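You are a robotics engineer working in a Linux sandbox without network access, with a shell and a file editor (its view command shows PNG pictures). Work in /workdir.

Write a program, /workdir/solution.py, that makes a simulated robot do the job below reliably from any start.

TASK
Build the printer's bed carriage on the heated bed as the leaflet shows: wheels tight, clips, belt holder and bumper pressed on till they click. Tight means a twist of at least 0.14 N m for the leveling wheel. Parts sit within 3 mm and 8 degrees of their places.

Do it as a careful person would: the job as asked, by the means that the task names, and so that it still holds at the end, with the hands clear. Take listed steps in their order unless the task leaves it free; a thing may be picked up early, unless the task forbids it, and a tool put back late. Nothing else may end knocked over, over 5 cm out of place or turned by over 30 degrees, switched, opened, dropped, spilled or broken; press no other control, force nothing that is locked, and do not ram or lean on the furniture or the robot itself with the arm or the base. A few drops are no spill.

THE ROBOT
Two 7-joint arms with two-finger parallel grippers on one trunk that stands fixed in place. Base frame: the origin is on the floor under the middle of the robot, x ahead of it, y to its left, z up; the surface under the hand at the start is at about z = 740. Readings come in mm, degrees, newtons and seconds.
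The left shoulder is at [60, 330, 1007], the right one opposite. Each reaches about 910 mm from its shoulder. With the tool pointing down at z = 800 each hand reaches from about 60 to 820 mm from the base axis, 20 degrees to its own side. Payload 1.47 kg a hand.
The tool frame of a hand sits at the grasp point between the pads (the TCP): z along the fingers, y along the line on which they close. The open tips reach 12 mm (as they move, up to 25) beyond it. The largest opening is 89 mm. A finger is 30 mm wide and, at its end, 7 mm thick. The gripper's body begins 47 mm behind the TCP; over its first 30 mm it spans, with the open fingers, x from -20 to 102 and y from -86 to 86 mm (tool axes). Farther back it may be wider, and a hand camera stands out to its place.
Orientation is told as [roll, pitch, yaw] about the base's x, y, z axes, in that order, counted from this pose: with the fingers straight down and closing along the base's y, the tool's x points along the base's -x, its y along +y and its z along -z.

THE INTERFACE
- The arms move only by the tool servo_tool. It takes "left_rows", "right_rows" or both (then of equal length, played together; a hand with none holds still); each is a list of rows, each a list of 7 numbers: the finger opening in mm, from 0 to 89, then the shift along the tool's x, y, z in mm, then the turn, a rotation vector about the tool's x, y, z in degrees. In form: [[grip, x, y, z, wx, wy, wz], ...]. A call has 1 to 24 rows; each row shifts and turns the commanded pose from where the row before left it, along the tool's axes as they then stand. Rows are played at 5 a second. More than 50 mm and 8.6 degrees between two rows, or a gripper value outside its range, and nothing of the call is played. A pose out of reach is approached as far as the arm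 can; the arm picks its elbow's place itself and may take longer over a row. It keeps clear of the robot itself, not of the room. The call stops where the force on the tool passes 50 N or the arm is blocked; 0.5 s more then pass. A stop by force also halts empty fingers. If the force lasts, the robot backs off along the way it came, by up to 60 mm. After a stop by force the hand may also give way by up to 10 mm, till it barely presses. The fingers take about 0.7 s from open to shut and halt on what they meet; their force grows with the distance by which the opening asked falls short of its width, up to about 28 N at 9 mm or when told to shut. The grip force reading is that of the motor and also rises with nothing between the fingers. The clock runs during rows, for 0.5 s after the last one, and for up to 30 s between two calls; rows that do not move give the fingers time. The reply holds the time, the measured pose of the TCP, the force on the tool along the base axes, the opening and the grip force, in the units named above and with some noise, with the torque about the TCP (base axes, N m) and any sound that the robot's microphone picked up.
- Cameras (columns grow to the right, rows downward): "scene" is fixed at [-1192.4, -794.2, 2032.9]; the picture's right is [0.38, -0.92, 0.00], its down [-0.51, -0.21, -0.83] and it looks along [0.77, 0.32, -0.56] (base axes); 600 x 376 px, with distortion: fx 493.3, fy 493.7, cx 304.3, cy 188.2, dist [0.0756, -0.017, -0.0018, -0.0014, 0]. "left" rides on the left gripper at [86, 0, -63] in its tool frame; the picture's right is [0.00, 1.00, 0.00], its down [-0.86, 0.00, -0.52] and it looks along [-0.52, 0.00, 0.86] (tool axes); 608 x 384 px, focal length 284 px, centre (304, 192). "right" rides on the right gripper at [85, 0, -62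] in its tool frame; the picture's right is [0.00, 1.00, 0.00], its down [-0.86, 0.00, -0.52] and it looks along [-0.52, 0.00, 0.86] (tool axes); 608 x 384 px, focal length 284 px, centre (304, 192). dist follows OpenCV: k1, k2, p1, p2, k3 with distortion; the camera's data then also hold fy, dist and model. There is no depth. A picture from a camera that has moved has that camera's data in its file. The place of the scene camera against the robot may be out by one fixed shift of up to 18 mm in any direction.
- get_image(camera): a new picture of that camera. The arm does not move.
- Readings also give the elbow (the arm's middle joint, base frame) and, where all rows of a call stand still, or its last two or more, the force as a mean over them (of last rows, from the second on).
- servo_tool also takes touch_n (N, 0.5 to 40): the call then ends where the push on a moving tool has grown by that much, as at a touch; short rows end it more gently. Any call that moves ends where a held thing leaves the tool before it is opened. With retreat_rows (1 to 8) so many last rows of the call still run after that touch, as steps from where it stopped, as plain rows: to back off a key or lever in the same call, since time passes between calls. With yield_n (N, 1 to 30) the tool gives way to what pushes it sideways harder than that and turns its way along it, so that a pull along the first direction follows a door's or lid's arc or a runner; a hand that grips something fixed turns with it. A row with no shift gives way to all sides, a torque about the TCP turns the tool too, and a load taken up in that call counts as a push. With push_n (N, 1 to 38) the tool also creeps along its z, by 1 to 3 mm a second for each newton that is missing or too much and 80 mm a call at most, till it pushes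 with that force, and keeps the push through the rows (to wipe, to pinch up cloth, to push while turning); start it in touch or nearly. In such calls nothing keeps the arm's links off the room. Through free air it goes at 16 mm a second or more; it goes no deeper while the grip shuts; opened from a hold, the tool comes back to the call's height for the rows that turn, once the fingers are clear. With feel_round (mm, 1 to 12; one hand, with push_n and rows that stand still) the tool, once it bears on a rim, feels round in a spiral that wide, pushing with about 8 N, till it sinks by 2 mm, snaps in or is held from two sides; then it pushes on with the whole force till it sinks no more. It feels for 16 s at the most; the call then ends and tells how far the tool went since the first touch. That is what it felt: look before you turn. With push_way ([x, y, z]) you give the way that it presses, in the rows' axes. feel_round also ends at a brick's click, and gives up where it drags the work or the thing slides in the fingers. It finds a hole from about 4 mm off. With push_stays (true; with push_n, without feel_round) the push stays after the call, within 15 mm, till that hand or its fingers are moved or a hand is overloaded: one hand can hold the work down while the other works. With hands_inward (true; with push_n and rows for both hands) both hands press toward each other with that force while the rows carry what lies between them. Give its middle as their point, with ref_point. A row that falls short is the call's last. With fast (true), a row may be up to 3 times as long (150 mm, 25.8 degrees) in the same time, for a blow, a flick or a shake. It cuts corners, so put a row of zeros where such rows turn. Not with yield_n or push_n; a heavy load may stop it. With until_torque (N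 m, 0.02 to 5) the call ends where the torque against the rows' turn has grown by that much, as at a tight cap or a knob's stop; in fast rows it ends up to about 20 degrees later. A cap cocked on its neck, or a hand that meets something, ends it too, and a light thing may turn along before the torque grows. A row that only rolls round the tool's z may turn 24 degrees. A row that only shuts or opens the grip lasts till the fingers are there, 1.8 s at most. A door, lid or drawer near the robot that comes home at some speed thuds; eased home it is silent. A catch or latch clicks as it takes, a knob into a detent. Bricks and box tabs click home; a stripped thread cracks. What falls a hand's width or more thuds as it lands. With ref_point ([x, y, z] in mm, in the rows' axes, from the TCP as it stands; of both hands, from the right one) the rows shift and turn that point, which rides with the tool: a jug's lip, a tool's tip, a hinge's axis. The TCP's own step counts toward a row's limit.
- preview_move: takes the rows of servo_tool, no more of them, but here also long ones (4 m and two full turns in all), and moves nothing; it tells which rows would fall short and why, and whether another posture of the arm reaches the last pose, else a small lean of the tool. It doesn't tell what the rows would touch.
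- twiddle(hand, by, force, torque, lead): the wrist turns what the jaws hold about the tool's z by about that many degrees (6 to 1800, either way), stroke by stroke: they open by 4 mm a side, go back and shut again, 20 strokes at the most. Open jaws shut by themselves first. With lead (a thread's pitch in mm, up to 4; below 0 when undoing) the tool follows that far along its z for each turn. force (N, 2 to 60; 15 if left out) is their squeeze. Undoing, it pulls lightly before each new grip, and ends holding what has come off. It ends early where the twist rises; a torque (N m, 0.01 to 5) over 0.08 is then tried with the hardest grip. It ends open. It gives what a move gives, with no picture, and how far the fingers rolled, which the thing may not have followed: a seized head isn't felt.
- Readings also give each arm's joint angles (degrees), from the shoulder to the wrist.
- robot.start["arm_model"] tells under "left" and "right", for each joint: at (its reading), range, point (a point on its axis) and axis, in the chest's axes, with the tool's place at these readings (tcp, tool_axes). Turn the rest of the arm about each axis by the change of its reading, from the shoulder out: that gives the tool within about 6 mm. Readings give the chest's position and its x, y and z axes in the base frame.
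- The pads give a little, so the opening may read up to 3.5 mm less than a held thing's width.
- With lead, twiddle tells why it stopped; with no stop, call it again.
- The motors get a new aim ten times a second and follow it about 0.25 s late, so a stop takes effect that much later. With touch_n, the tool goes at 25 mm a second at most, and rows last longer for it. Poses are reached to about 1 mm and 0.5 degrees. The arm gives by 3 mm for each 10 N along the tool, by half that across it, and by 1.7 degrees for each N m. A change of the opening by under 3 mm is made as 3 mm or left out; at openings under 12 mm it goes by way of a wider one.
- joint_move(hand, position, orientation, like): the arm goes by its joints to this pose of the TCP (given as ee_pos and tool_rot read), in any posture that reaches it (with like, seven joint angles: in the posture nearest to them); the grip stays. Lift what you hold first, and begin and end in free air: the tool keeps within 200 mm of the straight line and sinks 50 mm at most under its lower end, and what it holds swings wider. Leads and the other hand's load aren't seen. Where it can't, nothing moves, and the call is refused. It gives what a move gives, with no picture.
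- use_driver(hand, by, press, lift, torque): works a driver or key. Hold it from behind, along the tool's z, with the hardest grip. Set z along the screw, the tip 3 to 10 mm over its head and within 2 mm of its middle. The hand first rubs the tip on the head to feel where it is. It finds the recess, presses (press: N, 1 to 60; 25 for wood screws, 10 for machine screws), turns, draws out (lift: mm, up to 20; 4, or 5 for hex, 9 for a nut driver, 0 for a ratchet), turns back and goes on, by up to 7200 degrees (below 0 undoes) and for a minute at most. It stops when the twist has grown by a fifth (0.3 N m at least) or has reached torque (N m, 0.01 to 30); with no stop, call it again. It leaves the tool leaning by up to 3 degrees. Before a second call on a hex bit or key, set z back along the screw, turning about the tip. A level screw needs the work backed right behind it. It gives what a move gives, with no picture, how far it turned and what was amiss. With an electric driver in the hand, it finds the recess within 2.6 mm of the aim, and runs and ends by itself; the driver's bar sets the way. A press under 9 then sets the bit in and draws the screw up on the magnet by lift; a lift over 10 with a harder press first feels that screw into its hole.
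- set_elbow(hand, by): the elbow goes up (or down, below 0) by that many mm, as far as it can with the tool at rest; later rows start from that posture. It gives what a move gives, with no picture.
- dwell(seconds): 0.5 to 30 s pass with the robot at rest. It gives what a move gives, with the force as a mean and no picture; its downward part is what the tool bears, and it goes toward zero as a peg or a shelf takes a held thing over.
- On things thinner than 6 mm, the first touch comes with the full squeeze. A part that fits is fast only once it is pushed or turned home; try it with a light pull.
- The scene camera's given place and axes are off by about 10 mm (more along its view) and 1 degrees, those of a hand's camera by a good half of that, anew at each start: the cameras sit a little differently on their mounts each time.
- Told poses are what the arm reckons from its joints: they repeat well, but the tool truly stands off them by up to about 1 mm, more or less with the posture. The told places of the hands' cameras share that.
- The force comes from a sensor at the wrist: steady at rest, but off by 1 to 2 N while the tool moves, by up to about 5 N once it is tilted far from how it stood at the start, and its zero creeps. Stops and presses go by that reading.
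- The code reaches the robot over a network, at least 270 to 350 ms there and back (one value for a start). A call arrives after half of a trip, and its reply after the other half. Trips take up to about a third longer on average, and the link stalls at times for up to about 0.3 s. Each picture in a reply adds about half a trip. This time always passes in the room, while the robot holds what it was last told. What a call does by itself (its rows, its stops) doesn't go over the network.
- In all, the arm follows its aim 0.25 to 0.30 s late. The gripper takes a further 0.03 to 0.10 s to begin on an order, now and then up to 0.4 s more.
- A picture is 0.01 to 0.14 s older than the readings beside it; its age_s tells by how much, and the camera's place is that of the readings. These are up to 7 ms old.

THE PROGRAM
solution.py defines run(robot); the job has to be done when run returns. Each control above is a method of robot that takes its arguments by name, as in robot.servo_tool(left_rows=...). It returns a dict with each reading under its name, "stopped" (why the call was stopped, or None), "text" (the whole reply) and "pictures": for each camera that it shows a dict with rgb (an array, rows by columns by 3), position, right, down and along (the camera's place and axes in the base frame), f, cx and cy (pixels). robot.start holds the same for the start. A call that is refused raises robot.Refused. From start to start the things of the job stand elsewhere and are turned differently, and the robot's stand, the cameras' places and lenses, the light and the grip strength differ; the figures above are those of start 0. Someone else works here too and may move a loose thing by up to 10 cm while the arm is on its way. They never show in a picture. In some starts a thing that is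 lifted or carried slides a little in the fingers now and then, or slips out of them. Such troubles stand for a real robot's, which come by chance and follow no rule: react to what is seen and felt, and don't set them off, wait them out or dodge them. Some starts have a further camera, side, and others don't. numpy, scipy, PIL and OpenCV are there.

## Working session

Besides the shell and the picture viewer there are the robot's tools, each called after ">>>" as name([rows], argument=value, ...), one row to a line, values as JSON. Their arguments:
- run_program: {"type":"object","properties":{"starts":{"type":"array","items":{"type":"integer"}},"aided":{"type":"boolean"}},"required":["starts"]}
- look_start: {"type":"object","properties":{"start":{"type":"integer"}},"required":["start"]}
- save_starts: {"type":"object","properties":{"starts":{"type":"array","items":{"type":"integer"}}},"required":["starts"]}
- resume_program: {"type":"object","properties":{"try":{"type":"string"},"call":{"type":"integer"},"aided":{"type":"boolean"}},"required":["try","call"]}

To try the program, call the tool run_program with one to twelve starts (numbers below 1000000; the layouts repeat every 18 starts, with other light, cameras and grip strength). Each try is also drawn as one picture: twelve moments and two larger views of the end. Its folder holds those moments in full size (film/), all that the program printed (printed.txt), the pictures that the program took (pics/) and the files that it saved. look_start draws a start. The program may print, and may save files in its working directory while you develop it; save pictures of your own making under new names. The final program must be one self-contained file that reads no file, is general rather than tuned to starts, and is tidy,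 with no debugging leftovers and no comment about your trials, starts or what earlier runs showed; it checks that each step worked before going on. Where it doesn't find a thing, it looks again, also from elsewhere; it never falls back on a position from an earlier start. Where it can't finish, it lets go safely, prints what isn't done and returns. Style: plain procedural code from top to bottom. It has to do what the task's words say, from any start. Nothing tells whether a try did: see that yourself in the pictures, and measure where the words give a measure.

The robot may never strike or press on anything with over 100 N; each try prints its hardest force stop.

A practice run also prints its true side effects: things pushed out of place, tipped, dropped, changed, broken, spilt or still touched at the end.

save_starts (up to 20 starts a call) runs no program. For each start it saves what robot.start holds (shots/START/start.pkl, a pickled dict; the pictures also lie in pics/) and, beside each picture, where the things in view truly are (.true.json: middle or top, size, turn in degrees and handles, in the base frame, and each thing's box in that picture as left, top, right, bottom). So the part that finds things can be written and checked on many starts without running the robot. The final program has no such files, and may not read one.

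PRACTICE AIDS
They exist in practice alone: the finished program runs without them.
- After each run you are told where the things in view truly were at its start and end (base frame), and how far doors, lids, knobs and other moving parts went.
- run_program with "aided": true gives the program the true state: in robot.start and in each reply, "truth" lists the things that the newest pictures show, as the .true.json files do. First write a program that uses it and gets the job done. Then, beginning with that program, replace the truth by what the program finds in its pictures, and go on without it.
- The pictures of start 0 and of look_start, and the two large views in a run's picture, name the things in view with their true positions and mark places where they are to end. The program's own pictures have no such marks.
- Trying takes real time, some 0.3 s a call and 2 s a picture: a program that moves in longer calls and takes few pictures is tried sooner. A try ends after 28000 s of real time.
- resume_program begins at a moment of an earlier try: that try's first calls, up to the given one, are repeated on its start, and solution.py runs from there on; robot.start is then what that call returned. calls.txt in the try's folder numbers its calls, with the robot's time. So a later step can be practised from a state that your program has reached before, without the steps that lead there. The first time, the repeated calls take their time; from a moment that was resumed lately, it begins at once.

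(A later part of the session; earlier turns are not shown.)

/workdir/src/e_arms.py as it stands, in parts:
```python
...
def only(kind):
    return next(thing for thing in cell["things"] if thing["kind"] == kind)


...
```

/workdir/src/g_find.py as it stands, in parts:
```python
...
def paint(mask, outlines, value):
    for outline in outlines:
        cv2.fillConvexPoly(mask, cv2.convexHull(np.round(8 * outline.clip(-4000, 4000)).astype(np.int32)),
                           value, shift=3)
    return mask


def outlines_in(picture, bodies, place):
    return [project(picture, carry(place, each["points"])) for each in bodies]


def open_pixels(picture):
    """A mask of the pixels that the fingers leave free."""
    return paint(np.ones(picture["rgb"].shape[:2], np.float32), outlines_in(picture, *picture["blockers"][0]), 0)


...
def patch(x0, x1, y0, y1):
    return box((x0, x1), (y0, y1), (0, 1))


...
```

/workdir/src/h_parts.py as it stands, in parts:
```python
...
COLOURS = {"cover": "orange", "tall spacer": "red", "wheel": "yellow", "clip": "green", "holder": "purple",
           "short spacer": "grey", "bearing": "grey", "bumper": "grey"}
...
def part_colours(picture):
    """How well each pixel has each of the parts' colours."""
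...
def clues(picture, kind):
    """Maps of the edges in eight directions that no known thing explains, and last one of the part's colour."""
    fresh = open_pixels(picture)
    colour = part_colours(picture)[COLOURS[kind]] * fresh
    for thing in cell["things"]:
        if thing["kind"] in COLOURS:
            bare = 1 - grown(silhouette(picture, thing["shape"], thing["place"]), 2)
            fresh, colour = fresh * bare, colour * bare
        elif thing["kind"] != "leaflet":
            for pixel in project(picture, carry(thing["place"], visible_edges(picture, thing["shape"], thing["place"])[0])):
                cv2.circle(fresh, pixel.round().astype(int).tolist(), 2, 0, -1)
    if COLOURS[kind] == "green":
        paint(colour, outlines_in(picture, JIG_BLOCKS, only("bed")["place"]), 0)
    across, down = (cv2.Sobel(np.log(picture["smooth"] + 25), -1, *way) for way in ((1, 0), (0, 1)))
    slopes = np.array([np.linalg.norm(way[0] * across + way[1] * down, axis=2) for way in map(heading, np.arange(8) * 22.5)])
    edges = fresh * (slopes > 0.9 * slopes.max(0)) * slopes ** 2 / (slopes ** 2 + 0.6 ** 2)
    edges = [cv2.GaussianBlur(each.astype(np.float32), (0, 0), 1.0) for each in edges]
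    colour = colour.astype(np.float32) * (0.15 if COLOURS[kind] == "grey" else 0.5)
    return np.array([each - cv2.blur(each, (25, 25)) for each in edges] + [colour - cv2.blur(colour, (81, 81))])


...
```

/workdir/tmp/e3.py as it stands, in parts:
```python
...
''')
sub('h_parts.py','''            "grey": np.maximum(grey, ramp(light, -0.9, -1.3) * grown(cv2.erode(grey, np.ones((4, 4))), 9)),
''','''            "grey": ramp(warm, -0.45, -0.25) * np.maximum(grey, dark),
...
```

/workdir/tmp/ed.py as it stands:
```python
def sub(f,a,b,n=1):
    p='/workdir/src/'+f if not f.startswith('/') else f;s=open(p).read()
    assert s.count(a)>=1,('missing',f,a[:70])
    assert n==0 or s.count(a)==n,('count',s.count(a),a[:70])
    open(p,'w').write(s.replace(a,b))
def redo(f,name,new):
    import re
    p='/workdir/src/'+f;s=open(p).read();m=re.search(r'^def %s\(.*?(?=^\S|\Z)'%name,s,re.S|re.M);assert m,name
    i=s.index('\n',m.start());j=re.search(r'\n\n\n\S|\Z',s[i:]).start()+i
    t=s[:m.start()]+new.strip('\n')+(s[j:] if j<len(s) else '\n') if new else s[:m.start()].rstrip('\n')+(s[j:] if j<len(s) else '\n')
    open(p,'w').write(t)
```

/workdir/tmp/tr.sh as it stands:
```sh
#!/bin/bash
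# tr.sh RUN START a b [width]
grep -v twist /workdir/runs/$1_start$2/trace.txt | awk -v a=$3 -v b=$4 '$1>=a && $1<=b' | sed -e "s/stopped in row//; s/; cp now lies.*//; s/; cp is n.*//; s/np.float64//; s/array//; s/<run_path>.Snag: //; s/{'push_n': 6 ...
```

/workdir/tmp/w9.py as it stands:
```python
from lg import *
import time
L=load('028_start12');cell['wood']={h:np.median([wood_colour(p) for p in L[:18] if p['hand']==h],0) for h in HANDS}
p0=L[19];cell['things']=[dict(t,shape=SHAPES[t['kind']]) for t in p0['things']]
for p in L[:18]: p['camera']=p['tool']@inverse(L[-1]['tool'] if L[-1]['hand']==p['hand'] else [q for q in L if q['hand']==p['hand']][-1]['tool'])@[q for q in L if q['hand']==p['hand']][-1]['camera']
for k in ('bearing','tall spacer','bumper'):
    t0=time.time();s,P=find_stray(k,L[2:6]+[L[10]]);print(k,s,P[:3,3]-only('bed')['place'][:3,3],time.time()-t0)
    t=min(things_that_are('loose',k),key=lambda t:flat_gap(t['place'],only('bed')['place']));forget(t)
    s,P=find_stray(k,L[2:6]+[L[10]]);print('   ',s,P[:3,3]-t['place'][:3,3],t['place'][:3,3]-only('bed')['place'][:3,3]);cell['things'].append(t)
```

View /workdir/tmp/a.png

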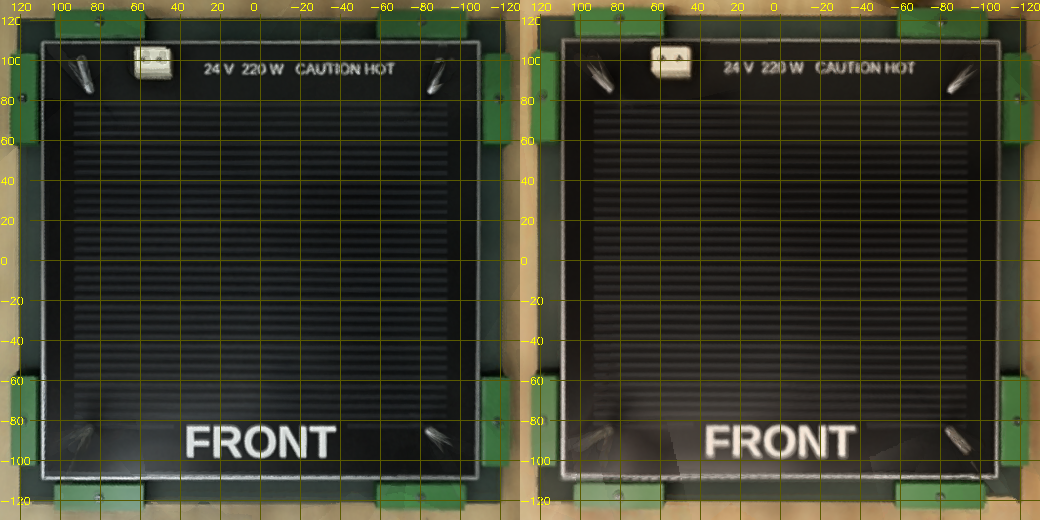

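```bash
cd /workdir/tmp; cat > e4.py <<'E'
from ed import *
sub('h_parts.py','''    fresh = open_pixels(picture)
    colour = part_colours(picture)[COLOURS[kind]] * fresh
''','''    fresh = open_pixels(picture)
    colour = part_colours(picture)[COLOURS[kind]] * fresh
    paint(fresh, outlines_in(picture, LETTERING, only("bed")["place"]), 0)
''')
sub('h_parts.py','HOLES = ','LETTERING = [patch(-101, -80, -40, 40), patch(90, 101, -70, 31), patch(90, 108, 43, 63)]\nHOLES = ')
E
python3 e4.py; python3 w9.py; cd ..; ./build.sh tmp/drop.py tmp/trace.py
```

```text
bearing 0.25643887122472125 [ -72.26 -167.05   -0.53] 9.253387212753296
    0.4680708944797516 [0.23 1.47 0.93] [  11.15 -172.9    -9.  ]
tall spacer 0.23911489794651666 [-16.5 162.   -9. ] 9.968019485473633
    0.23911489794651666 [ 10.22 354.88   0.  ] [ -26.72 -192.88   -9.  ]
bumper 0.24397840102513632 [-16.5 160.5   9. ] 17.66935443878174
    0.37427079677581787 [ 1.08 -1.16 16.57] [-26.77 166.56  -9.  ]
```

>>> run_program(starts=[4,5,8,15,16], aided=true)

```text
start 4: the program ran to its end; ended at 3259 s after 1572 calls; force stops 0; side effects: none; picture: runs/030_start4/film.png
truly, at the start (base frame, mm): terminal cover middle [384.0, 299.0, 748.0], turned -115.0 degrees; short spacer middle [402.0, -331.0, 747.0], turned -23.0 degrees; tall spacer middle [474.0, -233.0, 749.0], turned -97.0 degrees; tall spacer middle [572.0, -119.0, 749.0], turned -141.0 degrees; tall spacer middle [301.0, 23.0, 749.0], turned 97.0 degrees; carriage plate middle [533.0, 343.0, 770.0], turned -88.0 degrees; linear bearing middle [550.0, -196.0, 747.0], turned 79.0 degrees; linear bearing middle [484.0, -96.0, 747.0], turned 52.0 degrees; linear bearing middle [627.0, -184.0, 747.0], turned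 -123.0 degrees; leveling wheel middle [633.0, -101.0, 747.0], turned -89.0 degrees; leveling wheel middle [491.0, -172.0, 747.0], turned 129.0 degrees; leveling wheel middle [475.0, -315.0, 747.0], turned 22.0 degrees; leveling wheel middle [336.0, -238.0, 747.0], turned 142.0 degrees; bearing clip middle [317.0, 271.0, 748.0], turned -19.0 degrees; bearing clip middle [328.0, -63.0, 748.0], turned -121.0 degrees; bearing clip middle [304.0, 134.0, 748.0], turned -13.0 degrees
truly, at the end (base frame, mm): terminal cover middle [584.0, 167.0, 757.0], turned -90.0 degrees; short spacer middle [578.0, 185.0, 759.0], turned -21.0 degrees; tall spacer middle [578.0, 15.0, 758.0], turned -85.0 degrees; tall spacer middle [407.0, 14.0, 758.0], turned 86.0 degrees; carriage plate middle [493.0, 99.0, 773.0], turned -90.0 degrees; linear bearing middle [404.0, 35.0, 757.0], turned 76.0 degrees; linear bearing middle [527.0, 140.0, 780.0], turned 90.0 degrees; linear bearing middle [493.0, 58.0, 781.0], turned -90.0 degrees; leveling wheel middle [577.0, 184.0, 778.0], turned 85.0 degrees; leveling wheel middle [578.0, 15.0, 781.0], turned -180.0 degrees; leveling wheel middle [407.0, 184.0, 781.0], turned 51.0 degrees; leveling wheel middle [408.0, 14.0, 781.0], turned 177.0 degrees; bearing clip middle [527.0, 141.0, 783.0], turned -90.0 degrees; bearing clip middle [493.0, 57.0, 782.0], turned 90.0 degrees; bearing clip middle [458.0, 141.0, 783.0], turned 91.0 degrees; belt holder middle [488.0, 122.0, 785.0], turned 93.0 degrees
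dropped: trying again
the tall spacer is not where it was: trying again
dropped: trying again
dropped: trying again
the left hand was stopped on its way: trying again
dropped: trying again
dropped: trying again
the bearing is not where it was: trying again
the bearing is not where it was: trying again
the bearing is not where it was: trying again
the bearing is not where it was: trying again
the bearing is not where it was: trying again
the bearing is not where it was: trying again
the bearing is not where it was: trying again
the clip does not click: trying again
the clip does not click: trying again
the clip does not click: trying again
the clip does not click: trying again
the clip does not click: trying again
the clip does not click: trying again
the clip does not click: trying again
the clip does not click: trying again
dropped: trying again
the clip does not click: trying again
the clip does not click: trying again
the clip does not click: trying again
the clip does not click: trying again
the clip does not click: trying again
the clip does not click: trying again
the clip does not click: trying again
the clip does not click: trying again
the clip does not click: trying again
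dropped: trying again
no hand can take the bumper: trying again
no hand can take the bumper: trying again
no hand can take the bumper: trying again
no hand can take the bumper: trying again
no hand can take the bumper: trying again
no hand can take the bumper: trying again
no hand can take the bumper: trying again
dropped: trying again
no hand can take the holder: trying again
no hand can take the holder: trying again
no hand can take the holder: trying again
no hand can take the holder: trying again
no hand can take the holder: trying again
no hand can take the holder: trying again
no hand can take the holder: trying again

start 5: the program ran to its end; ended at 851 s after 391 calls; force stops 0; side effects: none; picture: runs/030_start5/film.png
truly, at the start (base frame, mm): terminal cover middle [306.0, 411.0, 748.0], turned -39.0 degrees; short spacer middle [617.0, -231.0, 747.0], turned -125.0 degrees; tall spacer middle [284.0, -284.0, 749.0], turned -116.0 degrees; tall spacer middle [409.0, -121.0, 749.0], turned -174.0 degrees; tall spacer middle [294.0, -74.0, 749.0], turned -125.0 degrees; carriage plate middle [474.0, 394.0, 770.0], turned -72.0 degrees; linear bearing middle [485.0, -256.0, 747.0], turned -31.0 degrees; linear bearing middle [579.0, -124.0, 747.0], turned -94.0 degrees; linear bearing middle [532.0, -141.0, 747.0], turned -128.0 degrees; leveling wheel middle [475.0, -108.0, 747.0], turned -126.0 degrees; leveling wheel middle [608.0, -1.0, 747.0], turned -172.0 degrees; leveling wheel middle [324.0, -351.0, 747.0], turned 89.0 degrees; leveling wheel middle [451.0, -419.0, 747.0], turned -130.0 degrees; bearing clip middle [521.0, -196.0, 748.0], turned -117.0 degrees; bearing clip middle [288.0, -131.0, 748.0], turned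 -66.0 degrees; bearing clip middle [261.0, -198.0, 748.0], turned -93.0 degrees
truly, at the end (base frame, mm): terminal cover middle [533.0, 167.0, 757.0], turned -91.0 degrees; short spacer middle [528.0, -68.0, 748.0], turned 45.0 degrees; tall spacer middle [358.0, 186.0, 758.0], turned -86.0 degrees; tall spacer middle [526.0, 14.0, 758.0], turned -153.0 degrees; tall spacer middle [357.0, 16.0, 758.0], turned -49.0 degrees; carriage plate middle [474.0, 394.0, 770.0], turned -72.0 degrees; linear bearing middle [485.0, -256.0, 747.0], turned -31.0 degrees; linear bearing middle [579.0, -124.0, 747.0], turned -94.0 degrees; linear bearing middle [532.0, -141.0, 747.0], turned -128.0 degrees; leveling wheel middle [475.0, -108.0, 747.0], turned -126.0 degrees; leveling wheel middle [608.0, -1.0, 747.0], turned -172.0 degrees; leveling wheel middle [324.0, -351.0, 747.0], turned 89.0 degrees; leveling wheel middle [451.0, -419.0, 747.0], turned -130.0 degrees; bearing clip middle [521.0, -196.0, 748.0], turned -117.0 degrees; bearing clip middle [288.0, -131.0, 748.0], turned -66.0 degrees; bearing clip middle [261.0, -198.0, 748.0], turned -93.0 degrees
dropped: trying again
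dropped: trying again
dropped: trying again
dropped: trying again
the short spacer is not where it was: trying again
no hand can take the short spacer: trying again
no hand can take the short spacer: trying again
no hand can take the short spacer: trying again
no hand can take the short spacer: trying again
no hand can take the short spacer: trying again
no hand can take the short spacer: trying again
Stopped: the short spacer could not be fitted. Not done: short spacer, plate, wheel, wheel, wheel, wheel, bearing, bearing, bearing, clip, clip, clip, bumper, holder.

start 8: the program ran to its end; ended at 1882 s after 891 calls; force stops 0; side effects: none; picture: runs/030_start8/film.png
truly, at the start (base frame, mm): terminal cover middle [427.0, -181.0, 748.0], turned 155.0 degrees; short spacer middle [617.0, -232.0, 747.0], turned 119.0 degrees; tall spacer middle [477.0, -428.0, 749.0], turned -93.0 degrees; tall spacer middle [392.0, -236.0, 749.0], turned -104.0 degrees; tall spacer middle [757.0, -91.0, 749.0], turned 130.0 degrees; carriage plate middle [661.0, 202.0, 770.0], turned -86.0 degrees; linear bearing middle [388.0, 2.0, 747.0], turned -14.0 degrees; linear bearing middle [605.0, -292.0, 747.0], turned -100.0 degrees; linear bearing middle [713.0, -425.0, 747.0], turned -1.0 degrees; leveling wheel middle [772.0, -168.0, 747.0], turned 115.0 degrees; leveling wheel middle [595.0, -543.0, 747.0], turned -107.0 degrees; leveling wheel middle [426.0, -334.0, 747.0], turned 89.0 degrees; leveling wheel middle [649.0, -466.0, 747.0], turned 75.0 degrees; bearing clip middle [545.0, -443.0, 748.0], turned -57.0 degrees; bearing clip middle [750.0, -321.0, 748.0], turned 26.0 degrees; bearing clip middle [411.0, -105.0, 748.0], turned 8.0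 degrees
truly, at the end (base frame, mm): terminal cover middle [684.0, 17.0, 757.0], turned -90.0 degrees; short spacer middle [678.0, 34.0, 759.0], turned 130.0 degrees; tall spacer middle [508.0, 34.0, 758.0], turned 161.0 degrees; carriage plate middle [593.0, -51.0, 773.0], turned -90.0 degrees; linear bearing middle [627.0, -9.0, 781.0], turned 90.0 degrees; linear bearing middle [593.0, -95.0, 780.0], turned -90.0 degrees; linear bearing middle [560.0, -8.0, 780.0], turned 90.0 degrees; leveling wheel middle [678.0, 34.0, 781.0], turned 102.0 degrees; leveling wheel middle [595.0, -543.0, 747.0], turned -107.0 degrees; leveling wheel middle [407.0, -185.0, 747.0], turned 119.0 degrees; leveling wheel middle [649.0, -466.0, 747.0], turned 75.0 degrees; bearing clip middle [545.0, -443.0, 748.0], turned -57.0 degrees; bearing clip middle [750.0, -321.0, 748.0], turned 26.0 degrees; bearing clip middle [564.0, -67.0, 764.0], turned 54.0 degrees; belt holder middle [599.0, -5.0, 780.0], turned -86.0 degrees; end bumper middle [504.0, -15.0, 780.0], turned 38.0 degrees
the wheel: trying again
no hand can take the wheel: trying again
no hand can take the wheel: trying again
no hand can take the wheel: trying again
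no hand can take the wheel: trying again
no hand can take the wheel: trying again
no hand can take the wheel: trying again
no hand can take the wheel: trying again
no hand can take the wheel: trying again
no hand can take the wheel: trying again
no hand can take the wheel: trying again
no hand can take the wheel: trying again
no hand can take the wheel: trying again
no hand can take the wheel: trying again
no hand can take the wheel: trying again
no hand can take the wheel: trying again
no hand can take the wheel: trying again
no hand can take the wheel: trying again
no hand can take the wheel: trying again
no hand can take the wheel: trying again
no hand can take the wheel: trying again
no hand can take the wheel: trying again
no hand can take the wheel: trying again
no hand can take the wheel: trying again
no hand can take the wheel: trying again
dropped: trying again
no hand can take the clip: trying again
no hand can take the clip: trying again
no hand can take the clip: trying again
no hand can take the clip: trying again
no hand can take the clip: trying again
no hand can take the clip: trying again
no hand can take the clip: trying again
no hand can take the clip: trying again
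no hand can take the clip: trying again
no hand can take the clip: trying again
no hand can take the clip: trying again
no hand can take the clip: trying again
no hand can take the clip: trying again
no hand can take the clip: trying again
no hand can take the clip: trying again
no hand can take the clip: trying again
no hand can take the clip: trying again
no hand can take the clip: trying again
no hand can take the clip: trying again
no hand can take the clip: trying again
no hand can take the clip: trying again
no hand can take the clip: trying again
no hand can take the clip: trying again
dropped: trying again
no bumper is to be seen: trying again
still not seen: trying again
still not seen: trying again
still not seen: trying again
still not seen: trying again
still not seen: trying again
still not seen: trying again
dropped: trying again
no hand can take the holder: trying again
no hand can take the holder: trying again
no hand can take the holder: trying again
no hand can take the holder: trying again
no hand can take the holder: trying again
no hand can take the holder: trying again
no hand can take the holder: trying again

start 15: the program ran to its end; ended at 3277 s after 1685 calls; force stops 1, the hardest at 50 N; side effects: none; picture: runs/030_start15/film.png
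truly, at the start (base frame, mm): terminal cover middle [422.0, 98.0, 748.0], turned 82.0 degrees; short spacer middle [585.0, -273.0, 747.0], turned -55.0 degrees; tall spacer middle [727.0, -248.0, 749.0], turned -167.0 degrees; tall spacer middle [751.0, -113.0, 749.0], turned 146.0 degrees; tall spacer middle [651.0, -165.0, 749.0], turned -3.0 degrees; carriage plate middle [645.0, 226.0, 770.0], turned -91.0 degrees; linear bearing middle [477.0, -380.0, 747.0], turned 79.0 degrees; linear bearing middle [730.0, -160.0, 747.0], turned -93.0 degrees; linear bearing middle [410.0, -382.0, 747.0], turned -125.0 degrees; leveling wheel middle [752.0, -338.0, 747.0], turned -118.0 degrees; leveling wheel middle [635.0, -488.0, 747.0], turned -129.0 degrees; leveling wheel middle [672.0, -277.0, 747.0], turned 14.0 degrees; leveling wheel middle [418.0, -441.0, 747.0], turned 120.0 degrees; bearing clip middle [587.0, -319.0, 748.0], turned -136.0 degrees; bearing clip middle [597.0, -159.0, 748.0], turned 80.0 degrees; bearing clip middle [426.0, -154.0, 748.0], turned 179.0 degrees
truly, at the end (base frame, mm): terminal cover middle [683.0, 67.0, 757.0], turned -90.0 degrees; short spacer middle [677.0, 85.0, 759.0], turned -11.0 degrees; tall spacer middle [507.0, 85.0, 758.0], turned -147.0 degrees; tall spacer middle [677.0, -86.0, 758.0], turned 144.0 degrees; tall spacer middle [506.0, -86.0, 758.0], turned -116.0 degrees; carriage plate middle [591.0, -2.0, 773.0], turned -90.0 degrees; linear bearing middle [591.0, -43.0, 781.0], turned -90.0 degrees; linear bearing middle [625.0, 41.0, 781.0], turned -90.0 degrees; linear bearing middle [557.0, 41.0, 780.0], turned 90.0 degrees; leveling wheel middle [676.0, -86.0, 781.0], turned -134.0 degrees; leveling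 wheel middle [506.0, 84.0, 781.0], turned -61.0 degrees; leveling wheel middle [676.0, 84.0, 781.0], turned 44.0 degrees; leveling wheel middle [506.0, -86.0, 781.0], turned 109.0 degrees; bearing clip middle [587.0, -319.0, 748.0], turned -136.0 degrees; bearing clip middle [557.0, 40.0, 783.0], turned 90.0 degrees; bearing clip middle [426.0, -154.0, 748.0], turned 179.0 degrees
dropped: trying again
dropped: trying again
dropped: trying again
dropped: trying again
dropped: trying again
dropped: trying again
dropped: trying again
dropped: trying again
the clip does not click: trying again
the clip does not click: trying again
the clip does not click: trying again
the clip does not click: trying again
the clip does not click: trying again
the clip does not click: trying again
the clip does not click: trying again
the clip does not click: trying again
the clip does not click: trying again
the clip does not click: trying again
the clip does not click: trying again
the clip does not click: trying again
the clip does not click: trying again
the clip does not click: trying again
the clip does not click: trying again
the clip does not click: trying again
the clip does not click: trying again
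the clip does not click: trying again
the clip does not click: trying again
the clip does not click: trying again
the clip does not click: trying again
the clip does not click: trying again
the clip does not click: trying again
the clip does not click: trying again
dropped: trying again
the bumper is not where it was: trying again
no hand can take the bumper: trying again
no hand can take the bumper: trying again
no hand can take the bumper: trying again
no hand can take the bumper: trying again
no hand can take the bumper: trying again
no hand can take the bumper: trying again
dropped: trying again
no hand can take the holder: trying again
no hand can take the holder: trying again
no hand can take the holder: trying again
no hand can take the holder: trying again
no hand can take the holder: trying again
no hand can take the holder: trying again
no hand can take the holder: trying again

start 16: the program ran to its end; ended at 557 s after 250 calls; force stops 0; side effects: none; picture: runs/030_start16/film.png
truly, at the start (base frame, mm): terminal cover middle [320.0, 186.0, 748.0], turned 164.0 degrees; short spacer middle [353.0, -55.0, 747.0], turned -119.0 degrees; tall spacer middle [387.0, -347.0, 749.0], turned -166.0 degrees; tall spacer middle [541.0, -267.0, 749.0], turned 147.0 degrees; tall spacer middle [772.0, -195.0, 749.0], turned -88.0 degrees; carriage plate middle [548.0, 322.0, 770.0], turned -99.0 degrees; linear bearing middle [566.0, -222.0, 747.0], turned 148.0 degrees; linear bearing middle [617.0, -139.0, 747.0], turned 5.0 degrees; linear bearing middle [679.0, -146.0, 747.0], turned 57.0 degrees; leveling wheel middle [602.0, -472.0, 747.0], turned -33.0 degrees; leveling wheel middle [348.0, -210.0, 747.0], turned -21.0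 degrees; leveling wheel middle [508.0, -138.0, 747.0], turned 54.0 degrees; leveling wheel middle [561.0, -365.0, 747.0], turned 32.0 degrees; bearing clip middle [294.0, 27.0, 748.0], turned -12.0 degrees; bearing clip middle [334.0, -153.0, 748.0], turned 81.0 degrees; bearing clip middle [493.0, -298.0, 748.0], turned -100.0 degrees
truly, at the end (base frame, mm): terminal cover middle [582.0, 116.0, 757.0], turned -91.0 degrees; short spacer middle [576.0, 135.0, 759.0], turned 172.0 degrees; tall spacer middle [407.0, -35.0, 758.0], turned -121.0 degrees; tall spacer middle [576.0, -35.0, 758.0], turned 162.0 degrees; tall spacer middle [407.0, 134.0, 758.0], turned -43.0 degrees; carriage plate middle [548.0, 322.0, 770.0], turned -99.0 degrees; linear bearing middle [566.0, -222.0, 747.0], turned 148.0 degrees; linear bearing middle [617.0, -139.0, 747.0], turned 5.0 degrees; linear bearing middle [679.0, -146.0, 747.0], turned 57.0 degrees; leveling wheel middle [602.0, -472.0, 747.0], turned -33.0 degrees; leveling wheel middle [348.0, -210.0, 747.0], turned -21.0 degrees; leveling wheel middle [508.0, -138.0, 747.0], turned 54.0 degrees; leveling wheel middle [561.0, -365.0, 747.0], turned 32.0 degrees; bearing clip middle [294.0, 27.0, 748.0], turned -12.0 degrees; bearing clip middle [334.0, -153.0, 748.0], turned 81.0 degrees; bearing clip middle [493.0, -298.0, 748.0], turned -100.0 degrees
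dropped: trying again
dropped: trying again
no hand can take the short spacer: trying again
no hand can take the short spacer: trying again
no hand can take the short spacer: trying again
no hand can take the short spacer: trying again
no hand can take the short spacer: trying again
no hand can take the short spacer: trying again
no hand can take the short spacer: trying again
Stopped: the short spacer could not be fitted. Not done: short spacer, plate, wheel, wheel, wheel, wheel, bearing, bearing, bearing, clip, clip, clip, bumper, holder.
```

```bash
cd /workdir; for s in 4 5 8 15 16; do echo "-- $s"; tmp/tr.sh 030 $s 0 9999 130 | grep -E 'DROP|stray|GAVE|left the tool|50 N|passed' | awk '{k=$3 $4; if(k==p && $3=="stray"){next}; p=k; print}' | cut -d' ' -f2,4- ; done
```

```text
-- 4
65 DROP cover [66.7 70.8 70.5]
81 stray cover 0.87 [53.5 64.2 7.5] 0 TRUE l cover [-0.7 -0.7 0.5] y-69.0 t0
220 DROP tall spacer [-74.1 8.7 61.7]
241 stray tall spacer 0.88 [-72.1 10.9 9.6] 0 TRUE spacer [ 0.2 0.3 -0.5] y-58.0 t0
294 DROP short spacer [ 21.4 -96.1 55.6]
315 stray short spacer 0.67 [ 21. -98.4 7.7] 0 TRUE spacer [ 0.3 0.3 -0.6] y22.0 t0
385 > l [ 484.7 -163.5 808.8] F [-0.5 -0.6 -0.1] w 0.0 {} 5 the held thing left the tool
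463 DROP wheel [ 81.5 -106.8 69.6]
684 DROP bearing [-31. 21.7 84.5]
705 stray bearing 0.29 [ -72.5 -169. 5. ] 0 TRUE spacer [-13.2 83.8 4.1] y86.0 t0
870 GAVE UP the bearing could not be fitted
2378 UP the clip could not be fitted
2392 clip [32. 40.9 81.9]
3040 UP the clip could not be fitted
3061 bumper [-93.8 57.3 84.6]
3085 bumper 0.26 [-102. 57. 7.9] 1 TRUE spacer [17.2 27.8 1.2] y-50.0 t0
3139 UP the bumper could not be fitted
3158 holder [-2.5 19. 88.3]
3183 holder 0.54 [-3.3 23.9 35.4] 2 TRUE e plate [ 4.6 -24. -11.4] y-90.0 t0
3250 UP the holder could not be fitted
-- 5
68 DROP cover [96.1 51.8 75.1]
84 stray cover 0.70 [91.1 68. 8.6] 0 TRUE l cover [-0.2 -0.4 -0.6] y-90.0 t0
141 DROP tall spacer [ 86.8 -84.4 68.5]
162 stray tall spacer 0.91 [ 84.2 -85.3 9.7] 0 TRUE spacer [-0.4 -0.2 -0.7] y-158.0 t0
216 DROP tall spacer [ -96.3 -101.3 74.7]
237 stray tall spacer 0.82 [ -95.5 -100.9 9. ] 0 TRUE spacer [-0.1 0. 0. ] y-123.0 t0
311 DROP short spacer [100.5 33.7 60.9]
332 stray short spacer 0.45 [97.2 27.7 8.3] 0 TRUE spacer [ 0.4 -0.6 -1.2] y-80.0 t0
346 > l [545.1 -85.1 779.3] F [ 0.5 -0.9 0.4] w 0.0 T5 7 the held thing left the tool
388 GAVE UP the short spacer could not be fitted
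-- 8
66 DROP cover [-51. -43.6 73.7]
82 stray cover 0.89 [-42.3 -23. 9.2] 0 TRUE l cover [ 0.3 -0.6 -1.2] y-160.0 t0
221 DROP tall spacer [-89.7 6.9 62.9]
237 stray tall spacer 0.77 [-75. 0.1 9.6] 1 TRUE spacer [ 1.6 -0.2 -1.6] y-124.0 t90
294 DROP short spacer [74.3 29.9 63.8]
310 stray short spacer 0.66 [71.2 25.3 9.4] 0 TRUE spacer [ 0.7 0.4 -2.4] y159.0 t0
405 DROP wheel [83.9 83.5 76.5]
431 stray wheel 0.28 [105. 85.5 18.8] 1 TRUE spacer [-19.1 -1. -8.8] y130.0 t0
445 GAVE UP the wheel could not be fitted
461 GAVE UP the wheel could not be fitted
477 GAVE UP the wheel could not be fitted
493 GAVE UP the wheel could not be fitted
637 DROP clip [16.2 31.2 87.3]
653 stray clip 0.63 [-31.9 -15.3 15.9] 3 TRUE ng clip [ 3.8 -1.1 -0.8] y45.0 t90
667 GAVE UP the clip could not be fitted
683 GAVE UP the clip could not be fitted
699 GAVE UP the clip could not be fitted
714 DROP bumper [-88.5 35.3 77.6]
735 stray bumper 0.20 [ 61.9 114.6 11.4] 1 TRUE spacer [ 24. -30. -1.4] y130.0 t0
826 GAVE UP the bumper could not be fitted
855 DROP holder [-13.3 42.5 88.6]
874 stray holder 0.63 [ 6.9 45.3 32.7] 1 TRUE bearing [28. -3.7 -0.7] y90.0 t4
888 GAVE UP the holder could not be fitted
-- 15
85 DROP cover [96.8 55.2 70.9]
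106 stray cover 0.61 [102. 24.1 8.5] 0 TRUE l cover [ 0.3 -1.5 1.5] y-37.0 t16
187 DROP tall spacer [ 73.4 -112.5 68.5]
203 stray tall spacer 0.83 [ 76.9 -98.3 8.2] 1 TRUE spacer [-0.7 0.6 -0.2] y0.0 t90
290 DROP tall spacer [ 7.1 -49.8 57.4]
311 stray tall spacer 1.00 [ 5.7 -51. 9.6] 0 TRUE spacer [-0.2 0. -0.6] y-150.0 t0
383 DROP short spacer [-44. 25.7 54.3]
404 stray short spacer 0.61 [-43.5 25.5 7.5] 0 TRUE spacer [-0.4 0. -0.5] y-25.0 t0
525 DROP wheel [-84.4 -84. 63.9]
578 DROP wheel [-87. 85.2 66.1]
604 stray wheel 0.43 [-84.6 84.1 34.8] 0 TRUE g wheel [-1.2 1.3 -2.7] y-93.0 t0
673 DROP bearing [ 30.5 -48.3 78.7]
689 stray bearing 0.32 [ 30.1 -52.7 30.4] 0 TRUE bearing [ 0. 0.1 -0.3] y-92.0 t35
744 DROP bearing [-13.3 -78.8 78.5]
760 stray bearing 0.25 [-13.5 -79.5 7.5] 0 TRUE bearing [-0.3 -0.1 0.6] y85.0 t1
2183 UP the clip could not be fitted
2593 UP the clip could not be fitted
3006 UP the clip could not be fitted
3034 bumper [-77.5 79.4 80.2]
3036 l [516. 78.6 831.7] F [0.9 1.3 4.1] w 13.1 {} 1 the force on the tool passed its limit at 50 N (the readings are from 
3089 bumper 0.25 [-4.5 46.5 8. ] 1 TRUE bearing [-31.3 -7.1 23. ] y90.0 t8
3135 UP the bumper could not be fitted
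3161 holder [-16.5 34.4 89.3]
3198 holder 0.44 [-1.3 32.2 32.6] 3 TRUE bearing [33.4 9.2 -0.5] y-90.0 t22
3270 UP the holder could not be fitted
-- 16
69 DROP cover [-78. 103.1 71.9]
85 stray cover 0.70 [-67.5 119.9 10.7] 0 TRUE l cover [-0.1 0.2 -1.7] y-148.0 t0
212 DROP short spacer [81.1 92.3 71.1]
233 stray short spacer 0.27 [123. 168. 27.] 1 TRUE spacer [-38.1 -83.2 -17. ] y172.0 t0
247 GAVE UP the short spacer could not be fitted
```

```bash
cd /workdir && ls && wc -l src/* && cat src/j_handle.py
```

```text
build.sh
old
pics
probe.sh
runs
shots
solution.py
src
start0
tmp
   88 src/a_geom.py
   51 src/b_model.py
   55 src/c_shapes.py
  143 src/d_fit.py
  314 src/e_arms.py
   67 src/f_look.py
   98 src/g_find.py
  216 src/h_parts.py
  168 src/i_plan.py
  220 src/j_handle.py
  166 src/k_job.py
 1586 total


# ---------------------------------------------------------------- handling the parts

HOVER = 45.0
# How high above its place a part first meets its screw, pin or seat, and where it stops once it is in.
ENTRIES = {"cover": (28, 0), "tall spacer": (28, 0), "short spacer": (25, 0), "plate": (10, 0), "wheel": (6, 3),
           "bearing": (3.5, 0), "clip": (5.5, 1), "bumper": (7.5, 1.7), "holder": (6, 1.7)}
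TIGHT = 0.25


def force_on(hand):
    return np.array(reading(hand, "wrist_force"))


def hold_still(hand, rows=3, **options):
    return play(hand, [cell["aim"][hand]] * rows, **options)


def touch_down(hand, goal, stride=1.0, force=4.0):
    """Go down to the goal or to a touch; returns the height that is left."""
    move(hand, goal, stride=stride, touch_n=force)
    return tool(hand)[2, 3] - goal[2, 3]


def reach_down(hand, goal):
    """Lower the open fingers round a part."""
    settle(hand, raised(goal, 22), 0.6)
    if touch_down(hand, goal, 2.5, 6) > 2.5:
        raise Snag("a finger met something")
    settle(hand, goal, 0.6)


def ease(hand, unloaded):
    """Give way until nothing pushes on the tool."""
    for _ in range(8):
        load = force_on(hand) - unloaded
        if length(load) < 2.5:
            break
        move(hand, shifted(cell["aim"][hand], load * (0.15, 0.15, 0.3)))
    cell["aim"][hand] = tool(hand)


def measure(picture, thing, spread):
    """The pose of a thing as the picture shows it close to where it is thought to be, or None.

    The spread tells how far it may be off sideways, in height and in its turn.
    """
    kind, (aside, height, turn) = thing["kind"], spread
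    others = [(other["shape"]["bodies"], other["place"]) for other in things_that_are("fitted") if other is not thing]
    picture = dict(picture, blockers=picture["blockers"] + others)
    turns = kind not in RESTS or RESTS[kind][rest_of(kind, thing["place"])][1] > 1
    place, share = fit([picture], thing["shape"], thing["place"], (aside, aside, height, 0, 0, turn * turns))
    if kind not in COLOURS:
        return place if share > 0.35 else None
    drawn = silhouette(picture, thing["shape"], place) * open_pixels(picture)
    colour = share_of(part_colours(picture)[COLOURS[kind]], drawn)
    if COLOURS[kind] == "grey":
        return place if colour > 0.25 and share > 0.42 else None
    return place if colour > 0.1 and share > 0.25 else None


def check_width(hand, width):
    if not -4 < reading(hand, "width") - width < 3:
        raise Snag(f"the {hand} hand does not hold the part")


def lose(part, spot):
    forget(part)
    cell["lost"].append(spot)


def pick(plan):
    """Look at the part from close by and take hold of it."""
    part, hand, grasp, width = (plan[key] for key in ("part", "hand", "grasp", "width"))
    part["place"] = plan["start"]
    travel(hand, raised(part["place"] @ grasp, HOVER), width + GAP)
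    picture = take_picture(hand)
    place = measure(picture, part, (3, 0.1, 2 if part["kind"] == "plate" else 5))
    if place is None:
        lose(part, middle_of(part))
        raise Snag(f"the {part['kind']} is not where it was")
    part.update(place=place, quality=2.0)
    note_parts(picture)
    part["quality"] = 0.0
    goal = place @ grasp
    if np.isinf(strain(hand, goal[None], (width + 3, width + GAP - 3), clearance_maps(part))[0]):
        raise Snag(f"no room for the fingers at the {part['kind']}")
    reach_down(hand, goal)
    set_grip(hand, 0)
    check_width(hand, width)
    middle = np.array(GRIPS[part["kind"]][0][0])
    shift = carry(inverse(tool(hand)) @ place, middle) - carry(inverse(grasp), middle)
    forget(part)
    cell["held"] = dict(part, hand=hand, width=width, grasp=shifted(inverse(grasp), shift * (1, 0, 1)))


def let_go(hand, place, state):
    """Open the fingers and lift them off; returns the part."""
    held, cell["held"] = cell["held"], None
    part = new_thing(held["kind"], place, state, doubtful=False)
    set_grip(hand, held["width"] + GAP - 3)
    move(hand, raised(cell["aim"][hand], 20), stride=5)
    move(hand, raised(cell["aim"][hand], HOVER - 20))
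    return part


def set_down(place):
    """Put the held part down loose."""
    hand = cell["held"]["hand"]
    goal = place @ inverse(cell["held"]["grasp"])
    follow(hand, raised(goal, 25))
    settle(hand, raised(goal, 25), 0.8)
    unloaded = force_on(hand)
    if touch_down(hand, raised(goal, 7), 2.5, 5) < 2:
        touch_down(hand, raised(goal, -4), 1.0, 3)
    ease(hand, unloaded)
    return let_go(hand, place, "loose")


def enter(hand, goal, rim, rest):
    """Lower the held part onto its screw, pin or seat and feel for the way in; true if it went in."""
    unloaded = force_on(hand)
    settle(hand, raised(goal, rim + 7), 0.3)
    touch_down(hand, raised(goal, rest - 3))
    if tool(hand)[2, 3] - goal[2, 3] > rest + min(2.0, 0.35 * (rim - rest)):
        hold_still(hand, push_n=6, feel_round=4, push_way=(-goal[2, :3]).tolist())
    inside = tool(hand)[2, 3] - goal[2, 3] < (rim + rest) / 2 + 0.2 and flat_gap(tool(hand), goal) < 7
    ease(hand, unloaded)
    return inside


def seat(base, offset):
    """Put the held part in its place on the bed or the plate; returns the part."""
    held = cell["held"]
    hand, (rim, rest) = held["hand"], ENTRIES[held["kind"]]
    follow(hand, raised(base["place"] @ offset @ inverse(held["grasp"]), rim + 12))
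    cell["clicked"] = False
    for _ in range(2):
        check_width(hand, held["width"])
        picture = take_picture(hand)
        picture["blockers"].append((held["shape"]["bodies"], tool(hand) @ held["grasp"]))
        place = measure(picture, base, (1.5, 0.05, 0.3))
        if place is not None:
            base["place"] = place
        if enter(hand, base["place"] @ offset @ inverse(held["grasp"]), rim, rest):
            check_width(hand, held["width"])
            return let_go(hand, base["place"] @ offset, "fitted")
        move(hand, raised(cell["aim"][hand], 12), stride=4)
    raise Snag(f"the {held['kind']} does not go in")


def check_place(part):
    """Make sure by sight that a part sits in its place, if need be from several sides."""
    hand = cell["busy"]
    for twist in (None, 0, 70, -70):
        picture = take_picture(hand) if twist is None else look_at(hand, middle_of(part), 160, twist, 20)
        if measure(picture, part, (1.2, 1.5, 0.5)) is not None:
            return
    lose(part, middle_of(part))
    raise Snag(f"the {part['kind']} is not in its place")


def mean_twist(hand, poses):
    """Play the poses, stand still, and tell the torque about the upright."""
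    play(hand, poses + [poses[-1]] * 2)
    return reading(hand, "torque")[2]


def tighten(wheel):
    """Screw a wheel down, stroke by stroke, until it resists with the torque that counts as tight."""
    hand, grasp, first, last = turning_range(wheel)
    centre = wheel["place"][:3, 3] + UP

    def arc(start, end, step):
        return [level(*centre, side) @ grasp for side in np.linspace(start, end, int(abs(end - start) / step) + 2)[1:]]

    travel(hand, raised(level(*centre, first) @ grasp, 25), 38 + GAP)
    reach_down(hand, level(*centre, first) @ grasp)
    turned = 0
    while turned < 3000:
        unloaded, zero = force_on(hand), reading(hand, "torque")[2]
        set_grip(hand, 0)
        check_width(hand, 38)
        centre += 0.08 * (force_on(hand) - unloaded) * (1, 1, 0)
        side, twist = last, 0.0
        if not play(hand, arc(first, last, 8.3), until_torque=0.1):
            side = first - (first - bearing_of((tool(hand) @ inverse(grasp))[:3, 0]) + 20) % 360 + 20
            while twist < TIGHT and side > last - 10:
                side -= 3
                twist = mean_twist(hand, [level(*centre, side) @ grasp]) - zero
        loaded = force_on(hand)
        set_grip(hand, 38 + GAP)
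        if twist >= TIGHT:
            move(hand, raised(cell["aim"][hand], HOVER), stride=10)
            return
        centre += 0.08 * (loaded - force_on(hand)) * (1, 1, 0)
        turned += first - side
        play(hand, arc(side, first, 22), fast=True)
    raise Snag("the wheel does not get tight")


def press(part):
    """Press a part straight down with the shut finger tips until it clicks."""
    hand, goal = pressing_pose(part)
    travel(hand, raised(goal, 25), 0)
    settle(hand, raised(goal, 10), 0.5)
    unloaded = force_on(hand)
    if touch_down(hand, raised(goal, -3)) < 4:
        for _ in range(24):
            load = force_on(hand) - unloaded
            if cell["clicked"] or load[2] > 42 or tool(hand)[2, 3] < goal[2, 3] - 5:
                break
            step = load * (0.12, 0.12, 0) - UP * np.clip(0.25 * (45 - load[2]), 1, 3)
            if not move(hand, shifted(cell["aim"][hand], step)):
                break
    move(hand, raised(goal, 30), stride=8)
    if not cell["clicked"]:
        part["state"] = "loose"
        raise Snag(f"the {part['kind']} does not click")
```

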